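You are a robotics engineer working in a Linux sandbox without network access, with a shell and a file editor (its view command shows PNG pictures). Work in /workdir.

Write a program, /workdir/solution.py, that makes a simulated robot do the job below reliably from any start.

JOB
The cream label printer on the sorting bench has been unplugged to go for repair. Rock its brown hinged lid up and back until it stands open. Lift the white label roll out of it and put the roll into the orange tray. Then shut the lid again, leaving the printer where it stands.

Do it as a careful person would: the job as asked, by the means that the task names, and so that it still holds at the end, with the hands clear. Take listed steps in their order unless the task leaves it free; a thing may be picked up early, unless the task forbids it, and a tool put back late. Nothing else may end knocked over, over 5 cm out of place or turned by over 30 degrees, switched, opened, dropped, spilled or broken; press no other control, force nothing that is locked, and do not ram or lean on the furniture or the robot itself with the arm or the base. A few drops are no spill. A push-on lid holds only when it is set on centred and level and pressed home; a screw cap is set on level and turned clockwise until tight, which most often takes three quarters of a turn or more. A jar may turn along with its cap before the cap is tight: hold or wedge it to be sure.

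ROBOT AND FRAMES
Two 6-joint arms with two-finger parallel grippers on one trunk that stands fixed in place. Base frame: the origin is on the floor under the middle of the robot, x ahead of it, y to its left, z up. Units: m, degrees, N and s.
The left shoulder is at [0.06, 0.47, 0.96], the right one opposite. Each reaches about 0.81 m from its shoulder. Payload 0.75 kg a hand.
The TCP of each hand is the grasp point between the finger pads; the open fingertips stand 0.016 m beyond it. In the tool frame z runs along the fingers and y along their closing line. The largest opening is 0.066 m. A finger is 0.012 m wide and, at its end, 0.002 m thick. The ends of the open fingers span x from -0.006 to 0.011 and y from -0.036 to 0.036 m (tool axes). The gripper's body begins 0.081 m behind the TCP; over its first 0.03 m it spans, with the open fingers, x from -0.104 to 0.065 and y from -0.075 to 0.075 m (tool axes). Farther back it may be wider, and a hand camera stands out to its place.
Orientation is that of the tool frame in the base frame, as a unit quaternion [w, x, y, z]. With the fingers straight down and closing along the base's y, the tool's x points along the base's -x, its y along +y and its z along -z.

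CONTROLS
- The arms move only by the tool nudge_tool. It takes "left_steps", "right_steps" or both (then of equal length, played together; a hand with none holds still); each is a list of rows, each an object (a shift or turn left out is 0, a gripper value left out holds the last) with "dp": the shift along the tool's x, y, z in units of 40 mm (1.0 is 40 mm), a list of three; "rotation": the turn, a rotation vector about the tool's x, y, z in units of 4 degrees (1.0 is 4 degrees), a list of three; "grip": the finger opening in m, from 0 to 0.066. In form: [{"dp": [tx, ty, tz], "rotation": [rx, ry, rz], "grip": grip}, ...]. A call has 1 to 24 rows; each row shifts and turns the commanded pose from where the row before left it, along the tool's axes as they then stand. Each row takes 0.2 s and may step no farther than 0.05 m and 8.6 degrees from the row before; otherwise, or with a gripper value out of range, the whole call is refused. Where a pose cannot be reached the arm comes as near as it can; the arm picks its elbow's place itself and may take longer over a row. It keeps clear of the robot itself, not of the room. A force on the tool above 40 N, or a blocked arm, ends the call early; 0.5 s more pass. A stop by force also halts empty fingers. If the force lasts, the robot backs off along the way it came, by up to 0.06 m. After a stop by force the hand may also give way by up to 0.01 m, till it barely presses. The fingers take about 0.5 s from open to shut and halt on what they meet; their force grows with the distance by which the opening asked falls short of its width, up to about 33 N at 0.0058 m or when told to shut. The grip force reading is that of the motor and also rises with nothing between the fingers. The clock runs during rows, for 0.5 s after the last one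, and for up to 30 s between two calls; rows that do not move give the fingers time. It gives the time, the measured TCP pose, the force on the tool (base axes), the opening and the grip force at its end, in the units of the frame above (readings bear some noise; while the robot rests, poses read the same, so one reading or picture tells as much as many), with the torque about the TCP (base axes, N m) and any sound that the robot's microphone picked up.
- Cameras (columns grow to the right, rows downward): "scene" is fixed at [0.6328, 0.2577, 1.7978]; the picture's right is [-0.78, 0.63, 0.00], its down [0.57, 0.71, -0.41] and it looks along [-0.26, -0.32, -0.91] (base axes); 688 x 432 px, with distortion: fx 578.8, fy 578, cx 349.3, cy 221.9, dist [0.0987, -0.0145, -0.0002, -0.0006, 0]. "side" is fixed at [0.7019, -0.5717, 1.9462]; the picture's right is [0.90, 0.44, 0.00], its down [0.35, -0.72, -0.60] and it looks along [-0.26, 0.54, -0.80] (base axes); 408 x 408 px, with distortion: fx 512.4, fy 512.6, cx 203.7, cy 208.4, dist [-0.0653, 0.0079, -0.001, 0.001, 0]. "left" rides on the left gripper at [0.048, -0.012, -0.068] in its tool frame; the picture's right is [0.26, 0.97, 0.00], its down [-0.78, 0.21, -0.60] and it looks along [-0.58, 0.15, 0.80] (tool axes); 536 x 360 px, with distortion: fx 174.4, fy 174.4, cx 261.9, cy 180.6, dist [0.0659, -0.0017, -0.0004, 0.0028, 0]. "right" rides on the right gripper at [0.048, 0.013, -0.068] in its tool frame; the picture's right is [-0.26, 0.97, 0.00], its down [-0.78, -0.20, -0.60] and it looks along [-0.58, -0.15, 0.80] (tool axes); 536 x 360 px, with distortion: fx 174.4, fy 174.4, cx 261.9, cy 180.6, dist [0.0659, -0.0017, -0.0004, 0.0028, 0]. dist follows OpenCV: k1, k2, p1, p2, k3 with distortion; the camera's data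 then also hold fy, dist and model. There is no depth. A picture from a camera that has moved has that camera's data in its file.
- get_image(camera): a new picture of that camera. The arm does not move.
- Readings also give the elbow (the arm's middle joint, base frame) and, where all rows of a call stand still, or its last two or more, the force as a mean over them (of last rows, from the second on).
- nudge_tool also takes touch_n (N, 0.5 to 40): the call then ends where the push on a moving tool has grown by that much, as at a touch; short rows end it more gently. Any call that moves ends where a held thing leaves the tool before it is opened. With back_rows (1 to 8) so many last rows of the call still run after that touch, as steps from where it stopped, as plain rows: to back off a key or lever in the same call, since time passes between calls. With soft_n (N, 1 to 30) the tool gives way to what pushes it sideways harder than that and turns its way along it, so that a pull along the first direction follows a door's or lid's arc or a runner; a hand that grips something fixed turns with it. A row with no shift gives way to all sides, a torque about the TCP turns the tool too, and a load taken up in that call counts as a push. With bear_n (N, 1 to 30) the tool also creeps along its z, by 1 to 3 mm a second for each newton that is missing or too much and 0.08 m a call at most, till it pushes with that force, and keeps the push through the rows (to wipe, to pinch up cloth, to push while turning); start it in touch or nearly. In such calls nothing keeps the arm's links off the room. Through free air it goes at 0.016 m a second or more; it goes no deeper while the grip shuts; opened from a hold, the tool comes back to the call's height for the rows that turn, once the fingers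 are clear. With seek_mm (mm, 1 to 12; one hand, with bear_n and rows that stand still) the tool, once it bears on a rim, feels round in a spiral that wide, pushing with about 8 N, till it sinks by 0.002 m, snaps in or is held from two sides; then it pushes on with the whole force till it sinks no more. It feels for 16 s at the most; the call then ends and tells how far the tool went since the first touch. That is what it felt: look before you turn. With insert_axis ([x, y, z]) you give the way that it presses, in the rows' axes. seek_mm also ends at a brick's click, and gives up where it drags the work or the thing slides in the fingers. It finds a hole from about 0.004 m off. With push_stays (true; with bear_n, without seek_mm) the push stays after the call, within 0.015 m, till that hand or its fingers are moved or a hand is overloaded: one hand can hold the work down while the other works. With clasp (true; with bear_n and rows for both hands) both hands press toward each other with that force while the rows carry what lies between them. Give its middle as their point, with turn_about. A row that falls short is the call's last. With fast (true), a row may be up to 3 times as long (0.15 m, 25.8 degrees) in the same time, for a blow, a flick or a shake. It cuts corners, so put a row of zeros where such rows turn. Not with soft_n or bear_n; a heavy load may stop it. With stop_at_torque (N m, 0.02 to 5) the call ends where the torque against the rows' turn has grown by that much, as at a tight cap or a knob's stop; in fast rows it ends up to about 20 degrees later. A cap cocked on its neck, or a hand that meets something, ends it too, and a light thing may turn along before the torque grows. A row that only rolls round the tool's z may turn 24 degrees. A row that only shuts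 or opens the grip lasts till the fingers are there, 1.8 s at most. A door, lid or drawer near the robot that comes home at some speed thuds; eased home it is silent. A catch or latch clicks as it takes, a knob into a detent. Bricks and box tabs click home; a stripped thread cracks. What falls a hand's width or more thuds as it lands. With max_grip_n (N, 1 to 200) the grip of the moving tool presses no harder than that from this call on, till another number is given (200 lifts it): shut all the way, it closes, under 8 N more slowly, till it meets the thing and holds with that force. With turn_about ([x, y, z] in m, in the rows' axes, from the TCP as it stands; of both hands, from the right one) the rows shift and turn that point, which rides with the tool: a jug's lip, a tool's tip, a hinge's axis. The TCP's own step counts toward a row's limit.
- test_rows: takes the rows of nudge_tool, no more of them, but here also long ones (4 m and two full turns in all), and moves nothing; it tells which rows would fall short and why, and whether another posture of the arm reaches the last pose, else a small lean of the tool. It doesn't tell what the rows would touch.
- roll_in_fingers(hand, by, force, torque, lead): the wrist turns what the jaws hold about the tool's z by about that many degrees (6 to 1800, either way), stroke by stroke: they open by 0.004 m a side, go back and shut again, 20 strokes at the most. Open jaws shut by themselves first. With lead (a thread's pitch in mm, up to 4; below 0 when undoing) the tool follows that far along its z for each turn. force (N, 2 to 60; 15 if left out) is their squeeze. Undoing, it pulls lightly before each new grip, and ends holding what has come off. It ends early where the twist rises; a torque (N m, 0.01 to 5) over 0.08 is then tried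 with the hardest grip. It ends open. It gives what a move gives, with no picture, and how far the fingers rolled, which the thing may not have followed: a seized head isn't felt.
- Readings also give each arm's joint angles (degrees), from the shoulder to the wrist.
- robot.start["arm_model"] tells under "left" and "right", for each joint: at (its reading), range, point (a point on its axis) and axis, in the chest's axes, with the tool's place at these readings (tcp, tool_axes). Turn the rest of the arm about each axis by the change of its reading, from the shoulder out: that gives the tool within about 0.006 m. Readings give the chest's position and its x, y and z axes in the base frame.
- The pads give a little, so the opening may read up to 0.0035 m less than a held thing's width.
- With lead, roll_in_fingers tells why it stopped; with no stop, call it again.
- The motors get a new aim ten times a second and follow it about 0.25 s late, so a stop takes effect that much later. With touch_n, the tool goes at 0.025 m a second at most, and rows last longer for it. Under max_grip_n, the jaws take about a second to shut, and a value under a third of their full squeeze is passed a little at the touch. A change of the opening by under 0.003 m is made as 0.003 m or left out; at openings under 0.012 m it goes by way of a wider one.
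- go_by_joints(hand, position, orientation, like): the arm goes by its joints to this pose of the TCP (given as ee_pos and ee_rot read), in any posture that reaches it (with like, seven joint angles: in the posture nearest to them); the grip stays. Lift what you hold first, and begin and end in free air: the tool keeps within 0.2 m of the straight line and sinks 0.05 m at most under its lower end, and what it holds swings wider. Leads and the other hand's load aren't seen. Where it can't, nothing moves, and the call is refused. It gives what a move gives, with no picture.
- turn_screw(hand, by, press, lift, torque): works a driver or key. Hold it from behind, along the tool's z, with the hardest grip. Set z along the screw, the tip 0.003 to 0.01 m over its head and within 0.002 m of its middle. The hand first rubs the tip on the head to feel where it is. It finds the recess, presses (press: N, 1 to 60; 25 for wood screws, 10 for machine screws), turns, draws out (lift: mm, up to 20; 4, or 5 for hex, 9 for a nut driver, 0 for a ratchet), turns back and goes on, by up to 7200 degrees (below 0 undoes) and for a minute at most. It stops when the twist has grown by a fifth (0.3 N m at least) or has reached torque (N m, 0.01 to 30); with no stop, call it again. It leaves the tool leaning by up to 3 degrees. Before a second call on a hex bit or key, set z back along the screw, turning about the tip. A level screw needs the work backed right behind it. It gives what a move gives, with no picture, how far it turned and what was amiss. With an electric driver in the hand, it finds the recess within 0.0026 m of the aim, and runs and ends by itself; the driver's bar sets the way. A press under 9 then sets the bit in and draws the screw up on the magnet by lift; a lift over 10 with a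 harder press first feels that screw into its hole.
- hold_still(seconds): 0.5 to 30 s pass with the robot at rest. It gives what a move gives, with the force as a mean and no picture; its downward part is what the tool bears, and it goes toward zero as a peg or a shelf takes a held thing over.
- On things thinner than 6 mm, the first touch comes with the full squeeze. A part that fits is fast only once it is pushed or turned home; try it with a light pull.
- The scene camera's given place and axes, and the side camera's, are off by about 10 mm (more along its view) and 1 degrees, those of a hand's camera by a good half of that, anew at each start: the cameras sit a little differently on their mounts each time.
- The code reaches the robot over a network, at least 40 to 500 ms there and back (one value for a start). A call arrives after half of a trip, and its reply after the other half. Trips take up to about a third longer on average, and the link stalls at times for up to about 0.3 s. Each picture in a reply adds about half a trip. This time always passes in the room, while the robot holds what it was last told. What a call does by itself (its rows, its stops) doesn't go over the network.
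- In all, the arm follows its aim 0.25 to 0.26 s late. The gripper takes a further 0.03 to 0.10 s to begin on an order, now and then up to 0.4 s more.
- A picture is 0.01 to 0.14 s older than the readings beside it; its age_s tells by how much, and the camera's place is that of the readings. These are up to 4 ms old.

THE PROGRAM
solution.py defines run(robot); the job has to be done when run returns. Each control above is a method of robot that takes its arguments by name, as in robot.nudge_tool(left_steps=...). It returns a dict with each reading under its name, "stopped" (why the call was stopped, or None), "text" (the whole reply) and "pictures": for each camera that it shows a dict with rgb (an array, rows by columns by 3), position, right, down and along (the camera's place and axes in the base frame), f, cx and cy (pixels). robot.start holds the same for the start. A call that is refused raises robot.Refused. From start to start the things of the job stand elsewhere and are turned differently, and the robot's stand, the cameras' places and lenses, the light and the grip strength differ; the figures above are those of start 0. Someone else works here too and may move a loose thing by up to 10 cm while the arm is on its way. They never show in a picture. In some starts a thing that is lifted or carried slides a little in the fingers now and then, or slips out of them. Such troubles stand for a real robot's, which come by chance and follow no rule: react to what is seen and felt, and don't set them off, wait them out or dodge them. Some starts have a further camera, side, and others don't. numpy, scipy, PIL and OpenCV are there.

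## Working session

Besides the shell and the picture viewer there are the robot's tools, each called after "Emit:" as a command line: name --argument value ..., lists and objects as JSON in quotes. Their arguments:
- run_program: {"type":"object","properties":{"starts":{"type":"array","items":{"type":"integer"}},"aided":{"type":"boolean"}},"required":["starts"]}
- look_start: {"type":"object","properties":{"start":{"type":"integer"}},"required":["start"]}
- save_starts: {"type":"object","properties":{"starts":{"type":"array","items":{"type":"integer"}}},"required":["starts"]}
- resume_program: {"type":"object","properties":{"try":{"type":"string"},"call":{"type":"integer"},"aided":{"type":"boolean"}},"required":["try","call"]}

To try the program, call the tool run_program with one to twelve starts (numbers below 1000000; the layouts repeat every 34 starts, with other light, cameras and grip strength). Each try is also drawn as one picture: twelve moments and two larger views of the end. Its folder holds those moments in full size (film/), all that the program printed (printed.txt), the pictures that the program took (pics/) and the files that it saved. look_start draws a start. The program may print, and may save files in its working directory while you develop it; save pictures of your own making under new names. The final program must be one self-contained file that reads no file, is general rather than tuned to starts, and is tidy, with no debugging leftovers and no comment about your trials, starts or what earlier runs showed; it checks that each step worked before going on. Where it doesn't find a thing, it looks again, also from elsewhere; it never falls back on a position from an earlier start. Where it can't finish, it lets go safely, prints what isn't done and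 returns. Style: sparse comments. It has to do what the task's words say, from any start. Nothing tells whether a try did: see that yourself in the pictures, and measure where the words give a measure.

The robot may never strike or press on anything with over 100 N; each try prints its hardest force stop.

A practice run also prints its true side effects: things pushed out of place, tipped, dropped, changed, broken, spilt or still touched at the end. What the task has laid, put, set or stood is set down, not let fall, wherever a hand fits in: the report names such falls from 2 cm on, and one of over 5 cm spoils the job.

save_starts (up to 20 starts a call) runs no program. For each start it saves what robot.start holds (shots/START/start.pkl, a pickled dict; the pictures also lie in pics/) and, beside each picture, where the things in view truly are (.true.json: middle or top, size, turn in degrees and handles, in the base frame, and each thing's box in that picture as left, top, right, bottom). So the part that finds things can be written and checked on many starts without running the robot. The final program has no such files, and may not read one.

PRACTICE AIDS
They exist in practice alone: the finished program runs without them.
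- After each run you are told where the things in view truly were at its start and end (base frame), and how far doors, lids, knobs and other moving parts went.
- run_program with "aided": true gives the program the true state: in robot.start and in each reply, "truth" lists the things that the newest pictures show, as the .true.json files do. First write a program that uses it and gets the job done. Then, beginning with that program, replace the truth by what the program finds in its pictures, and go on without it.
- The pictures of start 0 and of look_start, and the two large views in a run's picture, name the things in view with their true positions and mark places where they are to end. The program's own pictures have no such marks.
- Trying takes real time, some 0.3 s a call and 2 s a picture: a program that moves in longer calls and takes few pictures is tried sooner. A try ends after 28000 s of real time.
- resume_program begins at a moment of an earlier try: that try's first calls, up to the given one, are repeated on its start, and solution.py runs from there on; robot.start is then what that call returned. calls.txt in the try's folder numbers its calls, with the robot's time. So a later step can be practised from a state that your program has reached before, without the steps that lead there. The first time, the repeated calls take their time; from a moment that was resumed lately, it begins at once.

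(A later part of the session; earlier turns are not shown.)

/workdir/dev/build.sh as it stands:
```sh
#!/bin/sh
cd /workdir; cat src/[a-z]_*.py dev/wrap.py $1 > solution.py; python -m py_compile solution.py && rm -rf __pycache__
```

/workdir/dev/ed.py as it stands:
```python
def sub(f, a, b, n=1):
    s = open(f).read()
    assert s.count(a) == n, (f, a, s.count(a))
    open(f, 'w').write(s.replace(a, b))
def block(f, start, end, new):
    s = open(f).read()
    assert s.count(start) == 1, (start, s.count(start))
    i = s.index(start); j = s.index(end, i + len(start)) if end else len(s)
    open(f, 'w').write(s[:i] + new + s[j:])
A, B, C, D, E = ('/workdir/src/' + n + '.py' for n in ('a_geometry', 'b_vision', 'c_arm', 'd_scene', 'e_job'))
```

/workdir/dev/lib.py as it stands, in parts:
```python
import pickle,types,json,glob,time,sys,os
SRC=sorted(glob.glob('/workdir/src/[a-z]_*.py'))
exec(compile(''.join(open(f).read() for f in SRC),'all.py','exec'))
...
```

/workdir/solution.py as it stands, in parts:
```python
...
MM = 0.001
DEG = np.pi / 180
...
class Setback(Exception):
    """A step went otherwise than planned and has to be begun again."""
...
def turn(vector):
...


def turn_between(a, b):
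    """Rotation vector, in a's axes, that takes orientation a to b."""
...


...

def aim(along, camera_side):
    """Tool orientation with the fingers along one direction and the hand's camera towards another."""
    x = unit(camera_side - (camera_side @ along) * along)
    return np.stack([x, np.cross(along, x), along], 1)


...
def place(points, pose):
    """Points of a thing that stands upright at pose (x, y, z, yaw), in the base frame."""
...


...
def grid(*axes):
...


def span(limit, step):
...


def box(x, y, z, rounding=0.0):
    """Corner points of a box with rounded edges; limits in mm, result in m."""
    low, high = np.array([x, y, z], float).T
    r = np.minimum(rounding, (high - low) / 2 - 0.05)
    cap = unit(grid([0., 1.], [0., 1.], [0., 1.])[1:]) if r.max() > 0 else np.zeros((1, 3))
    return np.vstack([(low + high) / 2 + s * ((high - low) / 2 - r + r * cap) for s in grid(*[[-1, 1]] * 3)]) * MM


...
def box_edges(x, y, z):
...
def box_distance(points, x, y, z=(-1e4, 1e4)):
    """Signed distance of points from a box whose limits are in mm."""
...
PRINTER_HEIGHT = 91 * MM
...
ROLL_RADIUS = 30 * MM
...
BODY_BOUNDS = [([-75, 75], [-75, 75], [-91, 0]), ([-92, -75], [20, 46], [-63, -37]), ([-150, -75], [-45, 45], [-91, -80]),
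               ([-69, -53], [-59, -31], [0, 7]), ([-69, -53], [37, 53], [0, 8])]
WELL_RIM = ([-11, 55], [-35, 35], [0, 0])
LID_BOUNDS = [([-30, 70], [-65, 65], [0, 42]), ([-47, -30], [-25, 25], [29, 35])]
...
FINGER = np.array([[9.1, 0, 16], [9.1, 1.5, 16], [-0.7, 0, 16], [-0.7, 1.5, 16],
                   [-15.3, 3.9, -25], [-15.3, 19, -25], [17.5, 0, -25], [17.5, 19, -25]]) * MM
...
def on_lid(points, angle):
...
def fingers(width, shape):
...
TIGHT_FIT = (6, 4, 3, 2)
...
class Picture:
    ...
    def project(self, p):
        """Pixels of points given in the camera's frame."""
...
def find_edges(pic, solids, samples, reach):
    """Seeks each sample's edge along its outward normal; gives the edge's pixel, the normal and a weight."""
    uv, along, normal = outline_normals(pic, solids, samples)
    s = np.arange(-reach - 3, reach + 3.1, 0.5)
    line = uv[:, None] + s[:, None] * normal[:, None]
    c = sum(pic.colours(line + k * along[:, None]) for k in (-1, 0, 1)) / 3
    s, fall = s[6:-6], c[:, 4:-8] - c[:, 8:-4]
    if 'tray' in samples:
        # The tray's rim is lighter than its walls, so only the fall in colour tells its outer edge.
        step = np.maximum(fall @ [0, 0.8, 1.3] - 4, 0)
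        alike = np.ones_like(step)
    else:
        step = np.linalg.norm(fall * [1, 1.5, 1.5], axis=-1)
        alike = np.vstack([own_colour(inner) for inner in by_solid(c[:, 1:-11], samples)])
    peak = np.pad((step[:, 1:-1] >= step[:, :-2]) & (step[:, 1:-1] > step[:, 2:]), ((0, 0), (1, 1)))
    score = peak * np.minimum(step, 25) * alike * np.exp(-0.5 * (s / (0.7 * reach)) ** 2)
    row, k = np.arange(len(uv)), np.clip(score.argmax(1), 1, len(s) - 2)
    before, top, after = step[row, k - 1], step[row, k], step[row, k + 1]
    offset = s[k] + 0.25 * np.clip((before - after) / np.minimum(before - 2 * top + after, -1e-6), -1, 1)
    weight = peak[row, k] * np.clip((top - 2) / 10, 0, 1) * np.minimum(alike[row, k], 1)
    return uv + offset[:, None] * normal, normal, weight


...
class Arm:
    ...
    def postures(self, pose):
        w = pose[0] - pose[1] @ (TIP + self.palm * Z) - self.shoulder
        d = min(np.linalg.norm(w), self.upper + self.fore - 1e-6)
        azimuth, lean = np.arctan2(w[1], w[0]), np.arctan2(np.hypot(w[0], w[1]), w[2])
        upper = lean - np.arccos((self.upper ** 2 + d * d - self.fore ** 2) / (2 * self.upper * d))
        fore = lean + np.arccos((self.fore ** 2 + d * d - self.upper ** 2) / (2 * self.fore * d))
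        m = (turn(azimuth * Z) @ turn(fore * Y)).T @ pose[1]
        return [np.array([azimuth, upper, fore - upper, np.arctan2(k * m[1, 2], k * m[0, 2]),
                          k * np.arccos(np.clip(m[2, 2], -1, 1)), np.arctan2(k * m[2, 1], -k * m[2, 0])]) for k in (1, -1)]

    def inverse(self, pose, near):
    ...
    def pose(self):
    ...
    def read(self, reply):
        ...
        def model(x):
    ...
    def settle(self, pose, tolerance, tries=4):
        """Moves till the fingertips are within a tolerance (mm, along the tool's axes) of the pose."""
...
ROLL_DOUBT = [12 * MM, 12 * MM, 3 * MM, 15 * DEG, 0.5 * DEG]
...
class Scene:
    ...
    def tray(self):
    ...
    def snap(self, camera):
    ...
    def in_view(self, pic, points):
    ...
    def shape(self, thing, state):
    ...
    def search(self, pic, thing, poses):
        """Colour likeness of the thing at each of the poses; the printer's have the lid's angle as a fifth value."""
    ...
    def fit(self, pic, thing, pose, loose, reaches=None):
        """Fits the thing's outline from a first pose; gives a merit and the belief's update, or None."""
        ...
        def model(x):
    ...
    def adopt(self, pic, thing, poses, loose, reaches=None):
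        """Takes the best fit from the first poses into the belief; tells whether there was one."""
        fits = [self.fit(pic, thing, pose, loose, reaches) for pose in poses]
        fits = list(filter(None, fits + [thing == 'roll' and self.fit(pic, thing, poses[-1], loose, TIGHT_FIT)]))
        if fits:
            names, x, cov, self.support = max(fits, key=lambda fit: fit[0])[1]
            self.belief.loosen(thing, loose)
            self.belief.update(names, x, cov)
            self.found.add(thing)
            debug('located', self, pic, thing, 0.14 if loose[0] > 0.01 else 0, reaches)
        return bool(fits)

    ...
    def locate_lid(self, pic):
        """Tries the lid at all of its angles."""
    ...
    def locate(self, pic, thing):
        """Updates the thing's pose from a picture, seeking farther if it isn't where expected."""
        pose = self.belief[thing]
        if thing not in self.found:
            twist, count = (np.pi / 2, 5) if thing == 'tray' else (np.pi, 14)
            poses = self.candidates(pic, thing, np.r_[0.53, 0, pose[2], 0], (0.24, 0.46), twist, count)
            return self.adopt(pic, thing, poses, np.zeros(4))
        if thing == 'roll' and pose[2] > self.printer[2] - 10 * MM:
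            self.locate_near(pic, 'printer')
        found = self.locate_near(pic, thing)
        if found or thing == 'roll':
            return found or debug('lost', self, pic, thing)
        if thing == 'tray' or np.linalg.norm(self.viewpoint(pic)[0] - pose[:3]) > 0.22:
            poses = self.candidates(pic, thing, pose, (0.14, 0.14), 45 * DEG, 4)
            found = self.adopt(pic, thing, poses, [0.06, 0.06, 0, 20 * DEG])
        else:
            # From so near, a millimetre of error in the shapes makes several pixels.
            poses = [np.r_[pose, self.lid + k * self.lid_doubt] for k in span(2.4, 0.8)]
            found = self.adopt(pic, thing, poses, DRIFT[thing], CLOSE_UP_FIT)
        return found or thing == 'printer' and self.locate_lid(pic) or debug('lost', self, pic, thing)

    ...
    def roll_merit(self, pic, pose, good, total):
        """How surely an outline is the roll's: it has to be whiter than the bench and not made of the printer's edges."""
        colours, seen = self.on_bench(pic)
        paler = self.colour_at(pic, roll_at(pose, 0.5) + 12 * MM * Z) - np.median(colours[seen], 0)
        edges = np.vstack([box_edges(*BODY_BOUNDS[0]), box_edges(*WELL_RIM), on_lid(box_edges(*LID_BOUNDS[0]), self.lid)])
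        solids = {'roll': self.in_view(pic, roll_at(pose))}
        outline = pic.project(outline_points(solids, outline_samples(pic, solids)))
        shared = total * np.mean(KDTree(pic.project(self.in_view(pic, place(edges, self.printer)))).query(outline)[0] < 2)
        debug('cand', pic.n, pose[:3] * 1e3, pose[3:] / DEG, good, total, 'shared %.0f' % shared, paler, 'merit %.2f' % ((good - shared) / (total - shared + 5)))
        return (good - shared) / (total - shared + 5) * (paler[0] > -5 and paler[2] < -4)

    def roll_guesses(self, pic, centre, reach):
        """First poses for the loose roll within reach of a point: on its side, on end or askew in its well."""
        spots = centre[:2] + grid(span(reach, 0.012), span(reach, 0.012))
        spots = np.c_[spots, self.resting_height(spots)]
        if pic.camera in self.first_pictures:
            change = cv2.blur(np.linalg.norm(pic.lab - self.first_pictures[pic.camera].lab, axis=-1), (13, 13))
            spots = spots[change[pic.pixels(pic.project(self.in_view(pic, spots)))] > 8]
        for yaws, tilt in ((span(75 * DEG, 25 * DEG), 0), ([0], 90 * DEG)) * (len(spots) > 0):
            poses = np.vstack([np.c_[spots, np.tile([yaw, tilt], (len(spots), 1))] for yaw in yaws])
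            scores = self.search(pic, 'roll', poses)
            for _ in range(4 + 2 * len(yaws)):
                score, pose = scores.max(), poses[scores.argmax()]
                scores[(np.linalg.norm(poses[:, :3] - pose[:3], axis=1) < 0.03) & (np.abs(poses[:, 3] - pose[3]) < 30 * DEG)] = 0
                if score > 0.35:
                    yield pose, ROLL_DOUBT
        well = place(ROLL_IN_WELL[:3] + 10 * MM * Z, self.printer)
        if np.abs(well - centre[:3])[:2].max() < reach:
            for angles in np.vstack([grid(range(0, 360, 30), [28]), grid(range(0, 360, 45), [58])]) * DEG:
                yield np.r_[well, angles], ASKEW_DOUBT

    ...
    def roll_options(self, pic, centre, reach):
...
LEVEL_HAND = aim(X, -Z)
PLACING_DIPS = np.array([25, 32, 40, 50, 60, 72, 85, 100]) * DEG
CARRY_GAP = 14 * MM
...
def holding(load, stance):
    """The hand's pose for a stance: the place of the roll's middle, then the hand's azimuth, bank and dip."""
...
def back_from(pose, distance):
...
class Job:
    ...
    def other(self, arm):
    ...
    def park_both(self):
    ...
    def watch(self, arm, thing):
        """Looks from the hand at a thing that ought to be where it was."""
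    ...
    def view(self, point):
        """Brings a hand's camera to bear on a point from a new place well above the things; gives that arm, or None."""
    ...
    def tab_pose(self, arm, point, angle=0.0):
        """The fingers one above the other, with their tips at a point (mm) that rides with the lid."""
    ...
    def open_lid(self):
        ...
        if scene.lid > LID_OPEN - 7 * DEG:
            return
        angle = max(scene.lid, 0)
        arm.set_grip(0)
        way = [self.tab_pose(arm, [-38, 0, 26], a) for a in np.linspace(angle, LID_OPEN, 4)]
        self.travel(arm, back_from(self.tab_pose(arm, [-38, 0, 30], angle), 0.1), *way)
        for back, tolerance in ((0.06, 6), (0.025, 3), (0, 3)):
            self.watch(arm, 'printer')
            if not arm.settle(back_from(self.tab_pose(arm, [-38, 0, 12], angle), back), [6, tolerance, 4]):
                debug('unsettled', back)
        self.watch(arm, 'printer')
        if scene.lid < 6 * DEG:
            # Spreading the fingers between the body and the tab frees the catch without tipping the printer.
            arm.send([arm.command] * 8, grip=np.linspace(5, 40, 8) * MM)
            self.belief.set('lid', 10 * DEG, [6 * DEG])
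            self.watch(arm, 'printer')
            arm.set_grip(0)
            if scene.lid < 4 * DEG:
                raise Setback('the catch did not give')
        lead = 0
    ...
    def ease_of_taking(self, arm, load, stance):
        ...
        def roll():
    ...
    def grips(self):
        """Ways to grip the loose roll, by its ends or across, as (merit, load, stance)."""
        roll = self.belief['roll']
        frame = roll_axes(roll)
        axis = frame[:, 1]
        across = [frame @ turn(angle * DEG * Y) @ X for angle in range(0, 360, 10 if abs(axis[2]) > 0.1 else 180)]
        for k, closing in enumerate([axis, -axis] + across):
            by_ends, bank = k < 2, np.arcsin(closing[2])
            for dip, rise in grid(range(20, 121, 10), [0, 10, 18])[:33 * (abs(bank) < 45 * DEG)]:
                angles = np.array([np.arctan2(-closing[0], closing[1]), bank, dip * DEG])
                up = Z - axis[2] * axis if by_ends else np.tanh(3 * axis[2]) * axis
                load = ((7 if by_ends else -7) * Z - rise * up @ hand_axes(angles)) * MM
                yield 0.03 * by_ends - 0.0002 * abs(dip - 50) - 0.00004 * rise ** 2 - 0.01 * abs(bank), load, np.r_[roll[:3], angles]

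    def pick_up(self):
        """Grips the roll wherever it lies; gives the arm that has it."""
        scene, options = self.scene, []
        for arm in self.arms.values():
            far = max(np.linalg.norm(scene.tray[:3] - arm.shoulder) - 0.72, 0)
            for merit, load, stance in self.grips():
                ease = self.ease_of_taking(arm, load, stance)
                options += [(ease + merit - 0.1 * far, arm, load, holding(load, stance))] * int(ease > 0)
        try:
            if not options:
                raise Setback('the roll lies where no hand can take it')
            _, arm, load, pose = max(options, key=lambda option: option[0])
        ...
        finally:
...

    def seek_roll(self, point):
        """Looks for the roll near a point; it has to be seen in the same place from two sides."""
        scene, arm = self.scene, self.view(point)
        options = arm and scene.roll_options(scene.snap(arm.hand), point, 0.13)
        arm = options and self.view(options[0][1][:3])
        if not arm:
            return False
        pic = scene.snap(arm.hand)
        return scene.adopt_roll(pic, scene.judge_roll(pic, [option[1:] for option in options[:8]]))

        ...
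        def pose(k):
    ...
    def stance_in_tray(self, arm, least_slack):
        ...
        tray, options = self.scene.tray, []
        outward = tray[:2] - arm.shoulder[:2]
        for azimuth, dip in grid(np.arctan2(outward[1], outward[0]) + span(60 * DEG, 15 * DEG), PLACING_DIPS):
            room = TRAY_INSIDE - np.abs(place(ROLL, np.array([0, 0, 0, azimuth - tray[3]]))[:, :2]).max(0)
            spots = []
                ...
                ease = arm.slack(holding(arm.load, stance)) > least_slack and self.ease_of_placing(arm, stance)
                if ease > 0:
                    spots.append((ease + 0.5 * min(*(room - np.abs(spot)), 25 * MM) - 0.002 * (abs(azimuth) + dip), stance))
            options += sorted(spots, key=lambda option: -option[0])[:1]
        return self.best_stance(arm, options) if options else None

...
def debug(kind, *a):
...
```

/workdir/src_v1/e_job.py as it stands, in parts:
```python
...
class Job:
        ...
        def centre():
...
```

```bash
cd /workdir && cat > /tmp/e7.py <<'EOF'
exec(open('/workdir/dev/ed.py').read())
sub(E, """            if not arm.settle(back_from(self.tab_pose(arm, [-38, 0, 12], angle), back), [6, tolerance, 4]):
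                debug('unsettled', back)
        self.watch(arm, 'printer')
""", """            arm.settle(back_from(self.tab_pose(arm, UNDER_TAB, angle), back), [6, tolerance, 4])
        self.watch(arm, 'printer')
        if np.linalg.norm(arm.pose[0] - self.tab_pose(arm, UNDER_TAB, angle)[0]) > 10 * MM:
            raise Setback('the fingers did not get under the tab')
""")
sub(E, "PLACING_DIPS =", "UNDER_TAB = [-38, 0, 12]\nPLACING_DIPS =")
EOF
python /tmp/e7.py; cat > dev/final.py <<'EOF'
import glob, re
text = ''.join(open(f).read() for f in sorted(glob.glob('/workdir/src/[a-z]_*.py')))
text = re.sub(r" or debug\('lost', self, pic, thing\)", '', text)
text = re.sub(r"^ *debug\(.*\n", '', text, flags=re.M)
assert 'debug' not in text
compile(text, 'solution.py', 'exec')
open('/workdir/solution.py', 'w').write(text)
print(len(text.splitlines()), 'lines')
for n, l in enumerate(text.splitlines(), 1):
    if len(l) > 120: print(n, len(l), l.strip())
EOF
python dev/final.py; python -m pyflakes solution.py 2>&1 | head
```

```text
1578 lines
244 123 p = np.einsum('nk,nkd->nd', rng.dirichlet([1, 1, 1], 4 * count), rng.choice(faces, 4 * count, p=area / area.sum()))
440 122 self.upper, self.fore, self.palm = np.linalg.norm(np.diff([shoulder, elbow, wrist, model['tcp']], axis=0), axis=1)
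484 123 k * np.arccos(np.clip(m[2, 2], -1, 1)), np.arctan2(k * m[2, 1], -k * m[2, 0])]) for k in (1, -1)]
580 123 return {k: (v - origin - axes @ x[3:]) @ axes @ turn(x[:3]) for k, v in enumerate(fingers(self.width, FINGER))}
657 140 return np.all(np.abs((tip - pose[0]) @ axes) < np.multiply(tolerance, MM)) and np.linalg.norm(turn_between(axes, pose[1])) < 3 * DEG
753 123 return np.min([box_distance(p, *b[:2]) for b in BODY_BOUNDS] + [box_distance(t, [-86, 86], [-66, 66]), clutter], 0)
819 139 solids = {name: place(v, middle) - origin for name, v in self.shape(thing, state | {thing: middle, 'lid': middle[4:]}).items()}
834 122 poses = grid(centre[0] + span(reach[0], step), centre[1] + span(reach[1], step), centre[2] + lifts * (twist == 0),
841 125 scores[(np.linalg.norm(poses[:, :2] - pose[:2], axis=1) < 0.05) & (np.abs(poses[:, 3] - pose[3]) < 40 * DEG)] = 0
949 122 """How surely an outline is the roll's: it has to be whiter than the bench and not made of the printer's edges."""
952 122 edges = np.vstack([box_edges(*BODY_BOUNDS[0]), box_edges(*WELL_RIM), on_lid(box_edges(*LID_BOUNDS[0]), self.lid)])
955 122 shared = total * np.mean(KDTree(pic.project(self.in_view(pic, place(edges, self.printer)))).query(outline)[0] < 2)
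970 129 scores[(np.linalg.norm(poses[:, :3] - pose[:3], axis=1) < 0.03) & (np.abs(poses[:, 3] - pose[3]) < 30 * DEG)] = 0
1083 126 route = next(filter(is_clear, ([goal], [up, goal], [over, goal], [up, over, goal], [up, rest, over, goal])), None)
1130 122 for azimuth, dip in grid(np.arctan2(outward[1], outward[0]) + span(40 * DEG, 20 * DEG), [55 * DEG, 70 * DEG]):
1137 123 options.append((merit + min(sight, 0.02) + min(gap, 0.05) - 0.02 * np.linalg.norm(outward), arm, pose))
1331 133 yield 0.03 * by_ends - 0.0002 * abs(dip - 50) - 0.00004 * rise ** 2 - 0.01 * abs(bank), load, np.r_[roll[:3], angles]
1434 124 spots.append((ease + 0.5 * min(*(room - np.abs(spot)), 25 * MM) - 0.002 * (abs(azimuth) + dip), stance))
1439 121 """A stance on the bare bench, if possible one for the other hand to take the roll from; else the roll's last."""
1441 123 spots = place(grid(np.arange(-0.17, -0.04, 0.02), span(0.26, 0.02), [ROLL_RADIUS - PRINTER_HEIGHT]), scene.printer)
1452 121 taking = max(self.ease_of_taking(self.other(arm), 7 * MM * Z, np.r_[centre, azimuth + np.pi, 0, dip])
python3.13: No module named pyflakes
```

```bash
cd /workdir && cp -r src src_v4 && cat > /tmp/e8.py <<'EOF'
exec(open('/workdir/dev/ed.py').read())
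sub(A, """def box(x, y, z, rounding=0.0):""", '''def alike(poses, pose, distance, twist):
    return (np.linalg.norm(poses[:, :3] - pose[:3], axis=1) < distance) & (np.abs(poses[:, 3] - pose[3]) < twist)


def box(x, y, z, rounding=0.0):''')
sub(B, """        p = np.einsum('nk,nkd->nd', rng.dirichlet([1, 1, 1], 4 * count), rng.choice(faces, 4 * count, p=area / area.sum()))
""", """        shares = rng.dirichlet([1, 1, 1], 4 * count)
        p = np.einsum('nk,nkd->nd', shares, rng.choice(faces, 4 * count, p=area / area.sum()))
""")
sub(B, "        alike = np.ones_like(step)", "        own = np.ones_like(step)")
sub(B, "        alike = np.vstack([own_colour", "        own = np.vstack([own_colour")
sub(B, "np.minimum(step, 25) * alike *", "np.minimum(step, 25) * own *")
sub(B, "np.minimum(alike[row, k], 1)", "np.minimum(own[row, k], 1)")
sub(C, """        self.upper, self.fore, self.palm = np.linalg.norm(np.diff([shoulder, elbow, wrist, model['tcp']], axis=0), axis=1)
""", """        links = np.diff([shoulder, elbow, wrist, model['tcp']], axis=0)
        self.upper, self.fore, self.palm = np.linalg.norm(links, axis=1)
""")
sub(C, """        return [np.array([azimuth, upper, fore - upper, np.arctan2(k * m[1, 2], k * m[0, 2]),
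                          k * np.arccos(np.clip(m[2, 2], -1, 1)), np.arctan2(k * m[2, 1], -k * m[2, 0])]) for k in (1, -1)]
""", """        pitch = np.arccos(np.clip(m[2, 2], -1, 1))
        return [np.array([azimuth, upper, fore - upper, np.arctan2(k * m[1, 2], k * m[0, 2]), k * pitch,
                          np.arctan2(k * m[2, 1], -k * m[2, 0])]) for k in (1, -1)]
""")
sub(C, """            return {k: (v - origin - axes @ x[3:]) @ axes @ turn(x[:3]) for k, v in enumerate(fingers(self.width, FINGER))}
""", """            eye, view = origin + axes @ x[3:], axes @ turn(x[:3])
            return {k: (v - eye) @ view for k, v in enumerate(fingers(self.width, FINGER))}
""")
sub(C, """        return np.all(np.abs((tip - pose[0]) @ axes) < np.multiply(tolerance, MM)) and np.linalg.norm(turn_between(axes, pose[1])) < 3 * DEG
""", """        return (np.all(np.abs((tip - pose[0]) @ axes) < np.multiply(tolerance, MM))
                and np.linalg.norm(turn_between(axes, pose[1])) < 3 * DEG)
""")
sub(D, """        return np.min([box_distance(p, *b[:2]) for b in BODY_BOUNDS] + [box_distance(t, [-86, 86], [-66, 66]), clutter], 0)
""", """        printer = [box_distance(p, *b[:2]) for b in BODY_BOUNDS]
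        return np.min(printer + [box_distance(t, [-86, 86], [-66, 66]), clutter], 0)
""")
sub(D, """            solids = {name: place(v, middle) - origin for name, v in self.shape(thing, state | {thing: middle, 'lid': middle[4:]}).items()}
""", """            shape = self.shape(thing, state | {thing: middle, 'lid': middle[4:]})
            solids = {name: place(v, middle) - origin for name, v in shape.items()}
""")
sub(D, """        poses = grid(centre[0] + span(reach[0], step), centre[1] + span(reach[1], step), centre[2] + lifts * (twist == 0),
                     centre[3] + span(twist, 15 * DEG), *lids)
        poses = np.unique(poses, axis=0)
""", """        poses = grid(centre[0] + span(reach[0], step), centre[1] + span(reach[1], step),
                     centre[2] + ([0] if twist else lifts), centre[3] + span(twist, 15 * DEG), *lids)
""".replace("centre[2] + ([0] if twist else lifts)", "[centre[2]] if twist else centre[2] + lifts"))
sub(D, "scores[(np.linalg.norm(poses[:, :2] - pose[:2], axis=1) < 0.05) & (np.abs(poses[:, 3] - pose[3]) < 40 * DEG)] = 0", "scores[alike(poses, pose, 0.05, 40 * DEG)] = 0")
sub(D, """        \"\"\"How surely an outline is the roll's: it has to be whiter than the bench and not made of the printer's edges.\"\"\"
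""", """        \"\"\"How surely an outline is the roll's: whiter than the bench, and not made of the printer's edges.\"\"\"
""")
sub(D, """        edges = np.vstack([box_edges(*BODY_BOUNDS[0]), box_edges(*WELL_RIM), on_lid(box_edges(*LID_BOUNDS[0]), self.lid)])
""", """        edges = [box_edges(*BODY_BOUNDS[0]), box_edges(*WELL_RIM), on_lid(box_edges(*LID_BOUNDS[0]), self.lid)]
        edges = pic.project(self.in_view(pic, place(np.vstack(edges), self.printer)))
""")
sub(D, "KDTree(pic.project(self.in_view(pic, place(edges, self.printer)))).query", "KDTree(edges).query")
sub(D, "        return (good - shared) / (total - shared + 5) * (paler[0] > -5 and paler[2] < -4)", "        return (good - shared) / (total - shared + 5) if paler[0] > -5 and paler[2] < -4 else 0")
block(D, "        for yaws, tilt in ((span(75 * DEG, 25 * DEG), 0), ([0], 90 * DEG)) * (len(spots) > 0):", "        well = place(", """        lies = [(span(75 * DEG, 25 * DEG), 0), ([0], 90 * DEG)] if len(spots) else []
        for yaws, tilt in lies:
            poses = np.vstack([np.c_[spots, np.tile([yaw, tilt], (len(spots), 1))] for yaw in yaws])
            scores = self.search(pic, 'roll', poses)
            for _ in range(4 + 2 * len(yaws)):
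                score, pose = scores.max(), poses[scores.argmax()]
                scores[alike(poses, pose, 0.03, 30 * DEG)] = 0
                if score > 0.35:
                    yield pose, ROLL_DOUBT
""")
sub(D, """        fits = [self.fit(pic, thing, pose, loose, reaches) for pose in poses]
        fits = list(filter(None, fits + [thing == 'roll' and self.fit(pic, thing, poses[-1], loose, TIGHT_FIT)]))
""", """        fits = [self.fit(pic, thing, pose, loose, reaches) for pose in poses]
        if thing == 'roll':
            fits.append(self.fit(pic, thing, poses[-1], loose, TIGHT_FIT))
        fits = [fit for fit in fits if fit]
""")
sub(D, "return found or thing == 'printer' and self.locate_lid(pic) or debug", "return found or (thing == 'printer' and self.locate_lid(pic)) or debug")
sub(E, """            route = next(filter(is_clear, ([goal], [up, goal], [over, goal], [up, over, goal], [up, rest, over, goal])), None)
""", """            routes = [goal], [up, goal], [over, goal], [up, over, goal], [up, rest, over, goal]
            route = next(filter(is_clear, routes), None)
""")
sub(E, """            for azimuth, dip in grid(np.arctan2(outward[1], outward[0]) + span(40 * DEG, 20 * DEG), [55 * DEG, 70 * DEG]):
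""", """            for azimuth, dip in grid(bearing(outward) + span(40 * DEG, 20 * DEG), [55 * DEG, 70 * DEG]):
""")
sub(E, """                    options.append((merit + min(sight, 0.02) + min(gap, 0.05) - 0.02 * np.linalg.norm(outward), arm, pose))
""", """                    merit += min(sight, 0.02) + min(gap, 0.05) - 0.02 * np.linalg.norm(outward)
                    options.append((merit, arm, pose))
""")
sub(E, """        outward = tray[:2] - arm.shoulder[:2]
        for azimuth, dip in grid(np.arctan2(outward[1], outward[0]) + span(60 * DEG, 15 * DEG), PLACING_DIPS):
""", """        for azimuth, dip in grid(bearing(tray[:3] - arm.shoulder) + span(60 * DEG, 15 * DEG), PLACING_DIPS):
""")
sub(A, "def aim(along, camera_side):", '''def bearing(v):
    return np.arctan2(v[1], v[0])


def aim(along, camera_side):''')
sub(C, "azimuth, lean = np.arctan2(w[1], w[0]), np", "azimuth, lean = bearing(w), np")
sub(E, """            for dip, rise in grid(range(20, 121, 10), [0, 10, 18])[:33 * (abs(bank) < 45 * DEG)]:
""", """            if abs(bank) >= 45 * DEG:
                continue
            for dip, rise in grid(range(20, 121, 10), [0, 10, 18]):
""")
sub(E, """                yield 0.03 * by_ends - 0.0002 * abs(dip - 50) - 0.00004 * rise ** 2 - 0.01 * abs(bank), load, np.r_[roll[:3], angles]
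""", """                merit = 0.03 * by_ends - 0.0002 * abs(dip - 50) - 0.00004 * rise ** 2 - 0.01 * abs(bank)
                yield merit, load, np.r_[roll[:3], angles]
""")
sub(E, """                options += [(ease + merit - 0.1 * far, arm, load, holding(load, stance))] * int(ease > 0)
""", """                if ease > 0:
                    options.append((ease + merit - 0.1 * far, arm, load, holding(load, stance)))
""")
sub(E, """                    spots.append((ease + 0.5 * min(*(room - np.abs(spot)), 25 * MM) - 0.002 * (abs(azimuth) + dip), stance))
""", """                    margin = min(*(room - np.abs(spot)), 25 * MM)
                    spots.append((ease + 0.5 * margin - 0.002 * (abs(azimuth) + dip), stance))
""")
sub(E, """        \"\"\"A stance on the bare bench, if possible one for the other hand to take the roll from; else the roll's last.\"\"\"
""", """        \"\"\"A stance on the bare bench, best one that the other hand can take the roll from; else the roll's last.\"\"\"
""")
sub(E, """        spots = place(grid(np.arange(-0.17, -0.04, 0.02), span(0.26, 0.02), [ROLL_RADIUS - PRINTER_HEIGHT]), scene.printer)
""", """        spots = grid(np.arange(-0.17, -0.04, 0.02), span(0.26, 0.02), [ROLL_RADIUS - PRINTER_HEIGHT])
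        spots = place(spots, scene.printer)
""")
sub(E, """                    taking = max(self.ease_of_taking(self.other(arm), 7 * MM * Z, np.r_[centre, azimuth + np.pi, 0, dip])
                                 for dip in PLACING_DIPS[2::2])
""", """                    opposite = [np.r_[centre, azimuth + np.pi, 0, dip] for dip in PLACING_DIPS[2::2]]
                    taking = max(self.ease_of_taking(self.other(arm), 7 * MM * Z, stance) for stance in opposite)
""")
sub(E, """        scene, arm = self.scene, self.view(point)
        options = arm and scene.roll_options(scene.snap(arm.hand), point, 0.13)
        arm = options and self.view(options[0][1][:3])
        if not arm:
            return False
""", """        scene, arm = self.scene, self.view(point)
        options = scene.roll_options(scene.snap(arm.hand), point, 0.13) if arm else []
        arm = self.view(options[0][1][:3]) if options else None
        if not arm:
            return False
""")
sub(E, "        scene, options = self.scene, []\n        self.park_both()", "        scene, options = self.scene, []\n        self.park_both()")
EOF
python /tmp/e8.py; python dev/final.py; python - <<'EOF'
import ast,re,collections
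src=open('/workdir/solution.py').read(); t=ast.parse(src)
words=collections.Counter(re.findall(r'\w+',src))
for n in ast.walk(t):
    if isinstance(n,(ast.FunctionDef,ast.ClassDef)) and words[n.name]<2: print('unused def',n.name)
    if isinstance(n,ast.FunctionDef):
        names=[x for x in ast.walk(n) if isinstance(x,ast.Name)]
        loads={x.id for x in names if isinstance(x.ctx,ast.Load)}
        for v in {x.id for x in names if isinstance(x.ctx,ast.Store)}|{a.arg for a in n.args.args}:
            if v not in loads and v not in('_','self'): print('unused local',n.name,v)
    if isinstance(n,ast.Attribute) and isinstance(n.ctx,ast.Store) and words[n.attr]<2: print('unused attr',n.attr)
for n in t.body:
    if isinstance(n,ast.Assign):
        for x in ast.walk(n.targets[0]):
            if isinstance(x,ast.Name) and words[x.id]<2: print('unused const',x.id)
EOF
sed -n '/^def find_edges/,/^def fit_outlines/p' solution.py
```

```text
1603 lines
unused def __getitem__
unused def __contains__
def find_edges(pic, solids, samples, reach):
    """Seeks each sample's edge along its outward normal; gives the edge's pixel, the normal and a weight."""
    uv, along, normal = outline_normals(pic, solids, samples)
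    s = np.arange(-reach - 3, reach + 3.1, 0.5)
    line = uv[:, None] + s[:, None] * normal[:, None]
    c = sum(pic.colours(line + k * along[:, None]) for k in (-1, 0, 1)) / 3
    s, fall = s[6:-6], c[:, 4:-8] - c[:, 8:-4]
    if 'tray' in samples:
        # The tray's rim is lighter than its walls, so only the fall in colour tells its outer edge.
        step = np.maximum(fall @ [0, 0.8, 1.3] - 4, 0)
        own = np.ones_like(step)
    else:
        step = np.linalg.norm(fall * [1, 1.5, 1.5], axis=-1)
        own = np.vstack([own_colour(inner) for inner in by_solid(c[:, 1:-11], samples)])
    peak = np.pad((step[:, 1:-1] >= step[:, :-2]) & (step[:, 1:-1] > step[:, 2:]), ((0, 0), (1, 1)))
    score = peak * np.minimum(step, 25) * own * np.exp(-0.5 * (s / (0.7 * reach)) ** 2)
    row, k = np.arange(len(uv)), np.clip(score.argmax(1), 1, len(s) - 2)
    before, top, after = step[row, k - 1], step[row, k], step[row, k + 1]
    offset = s[k] + 0.25 * np.clip((before - after) / np.minimum(before - 2 * top + after, -1e-6), -1, 1)
    weight = peak[row, k] * np.clip((top - 2) / 10, 0, 1) * np.minimum(own[row, k], 1)
    return uv + offset[:, None] * normal, normal, weight


def fit_outlines(pic, model, x, mean, cov, reaches, sampler, trust=0.3):
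```

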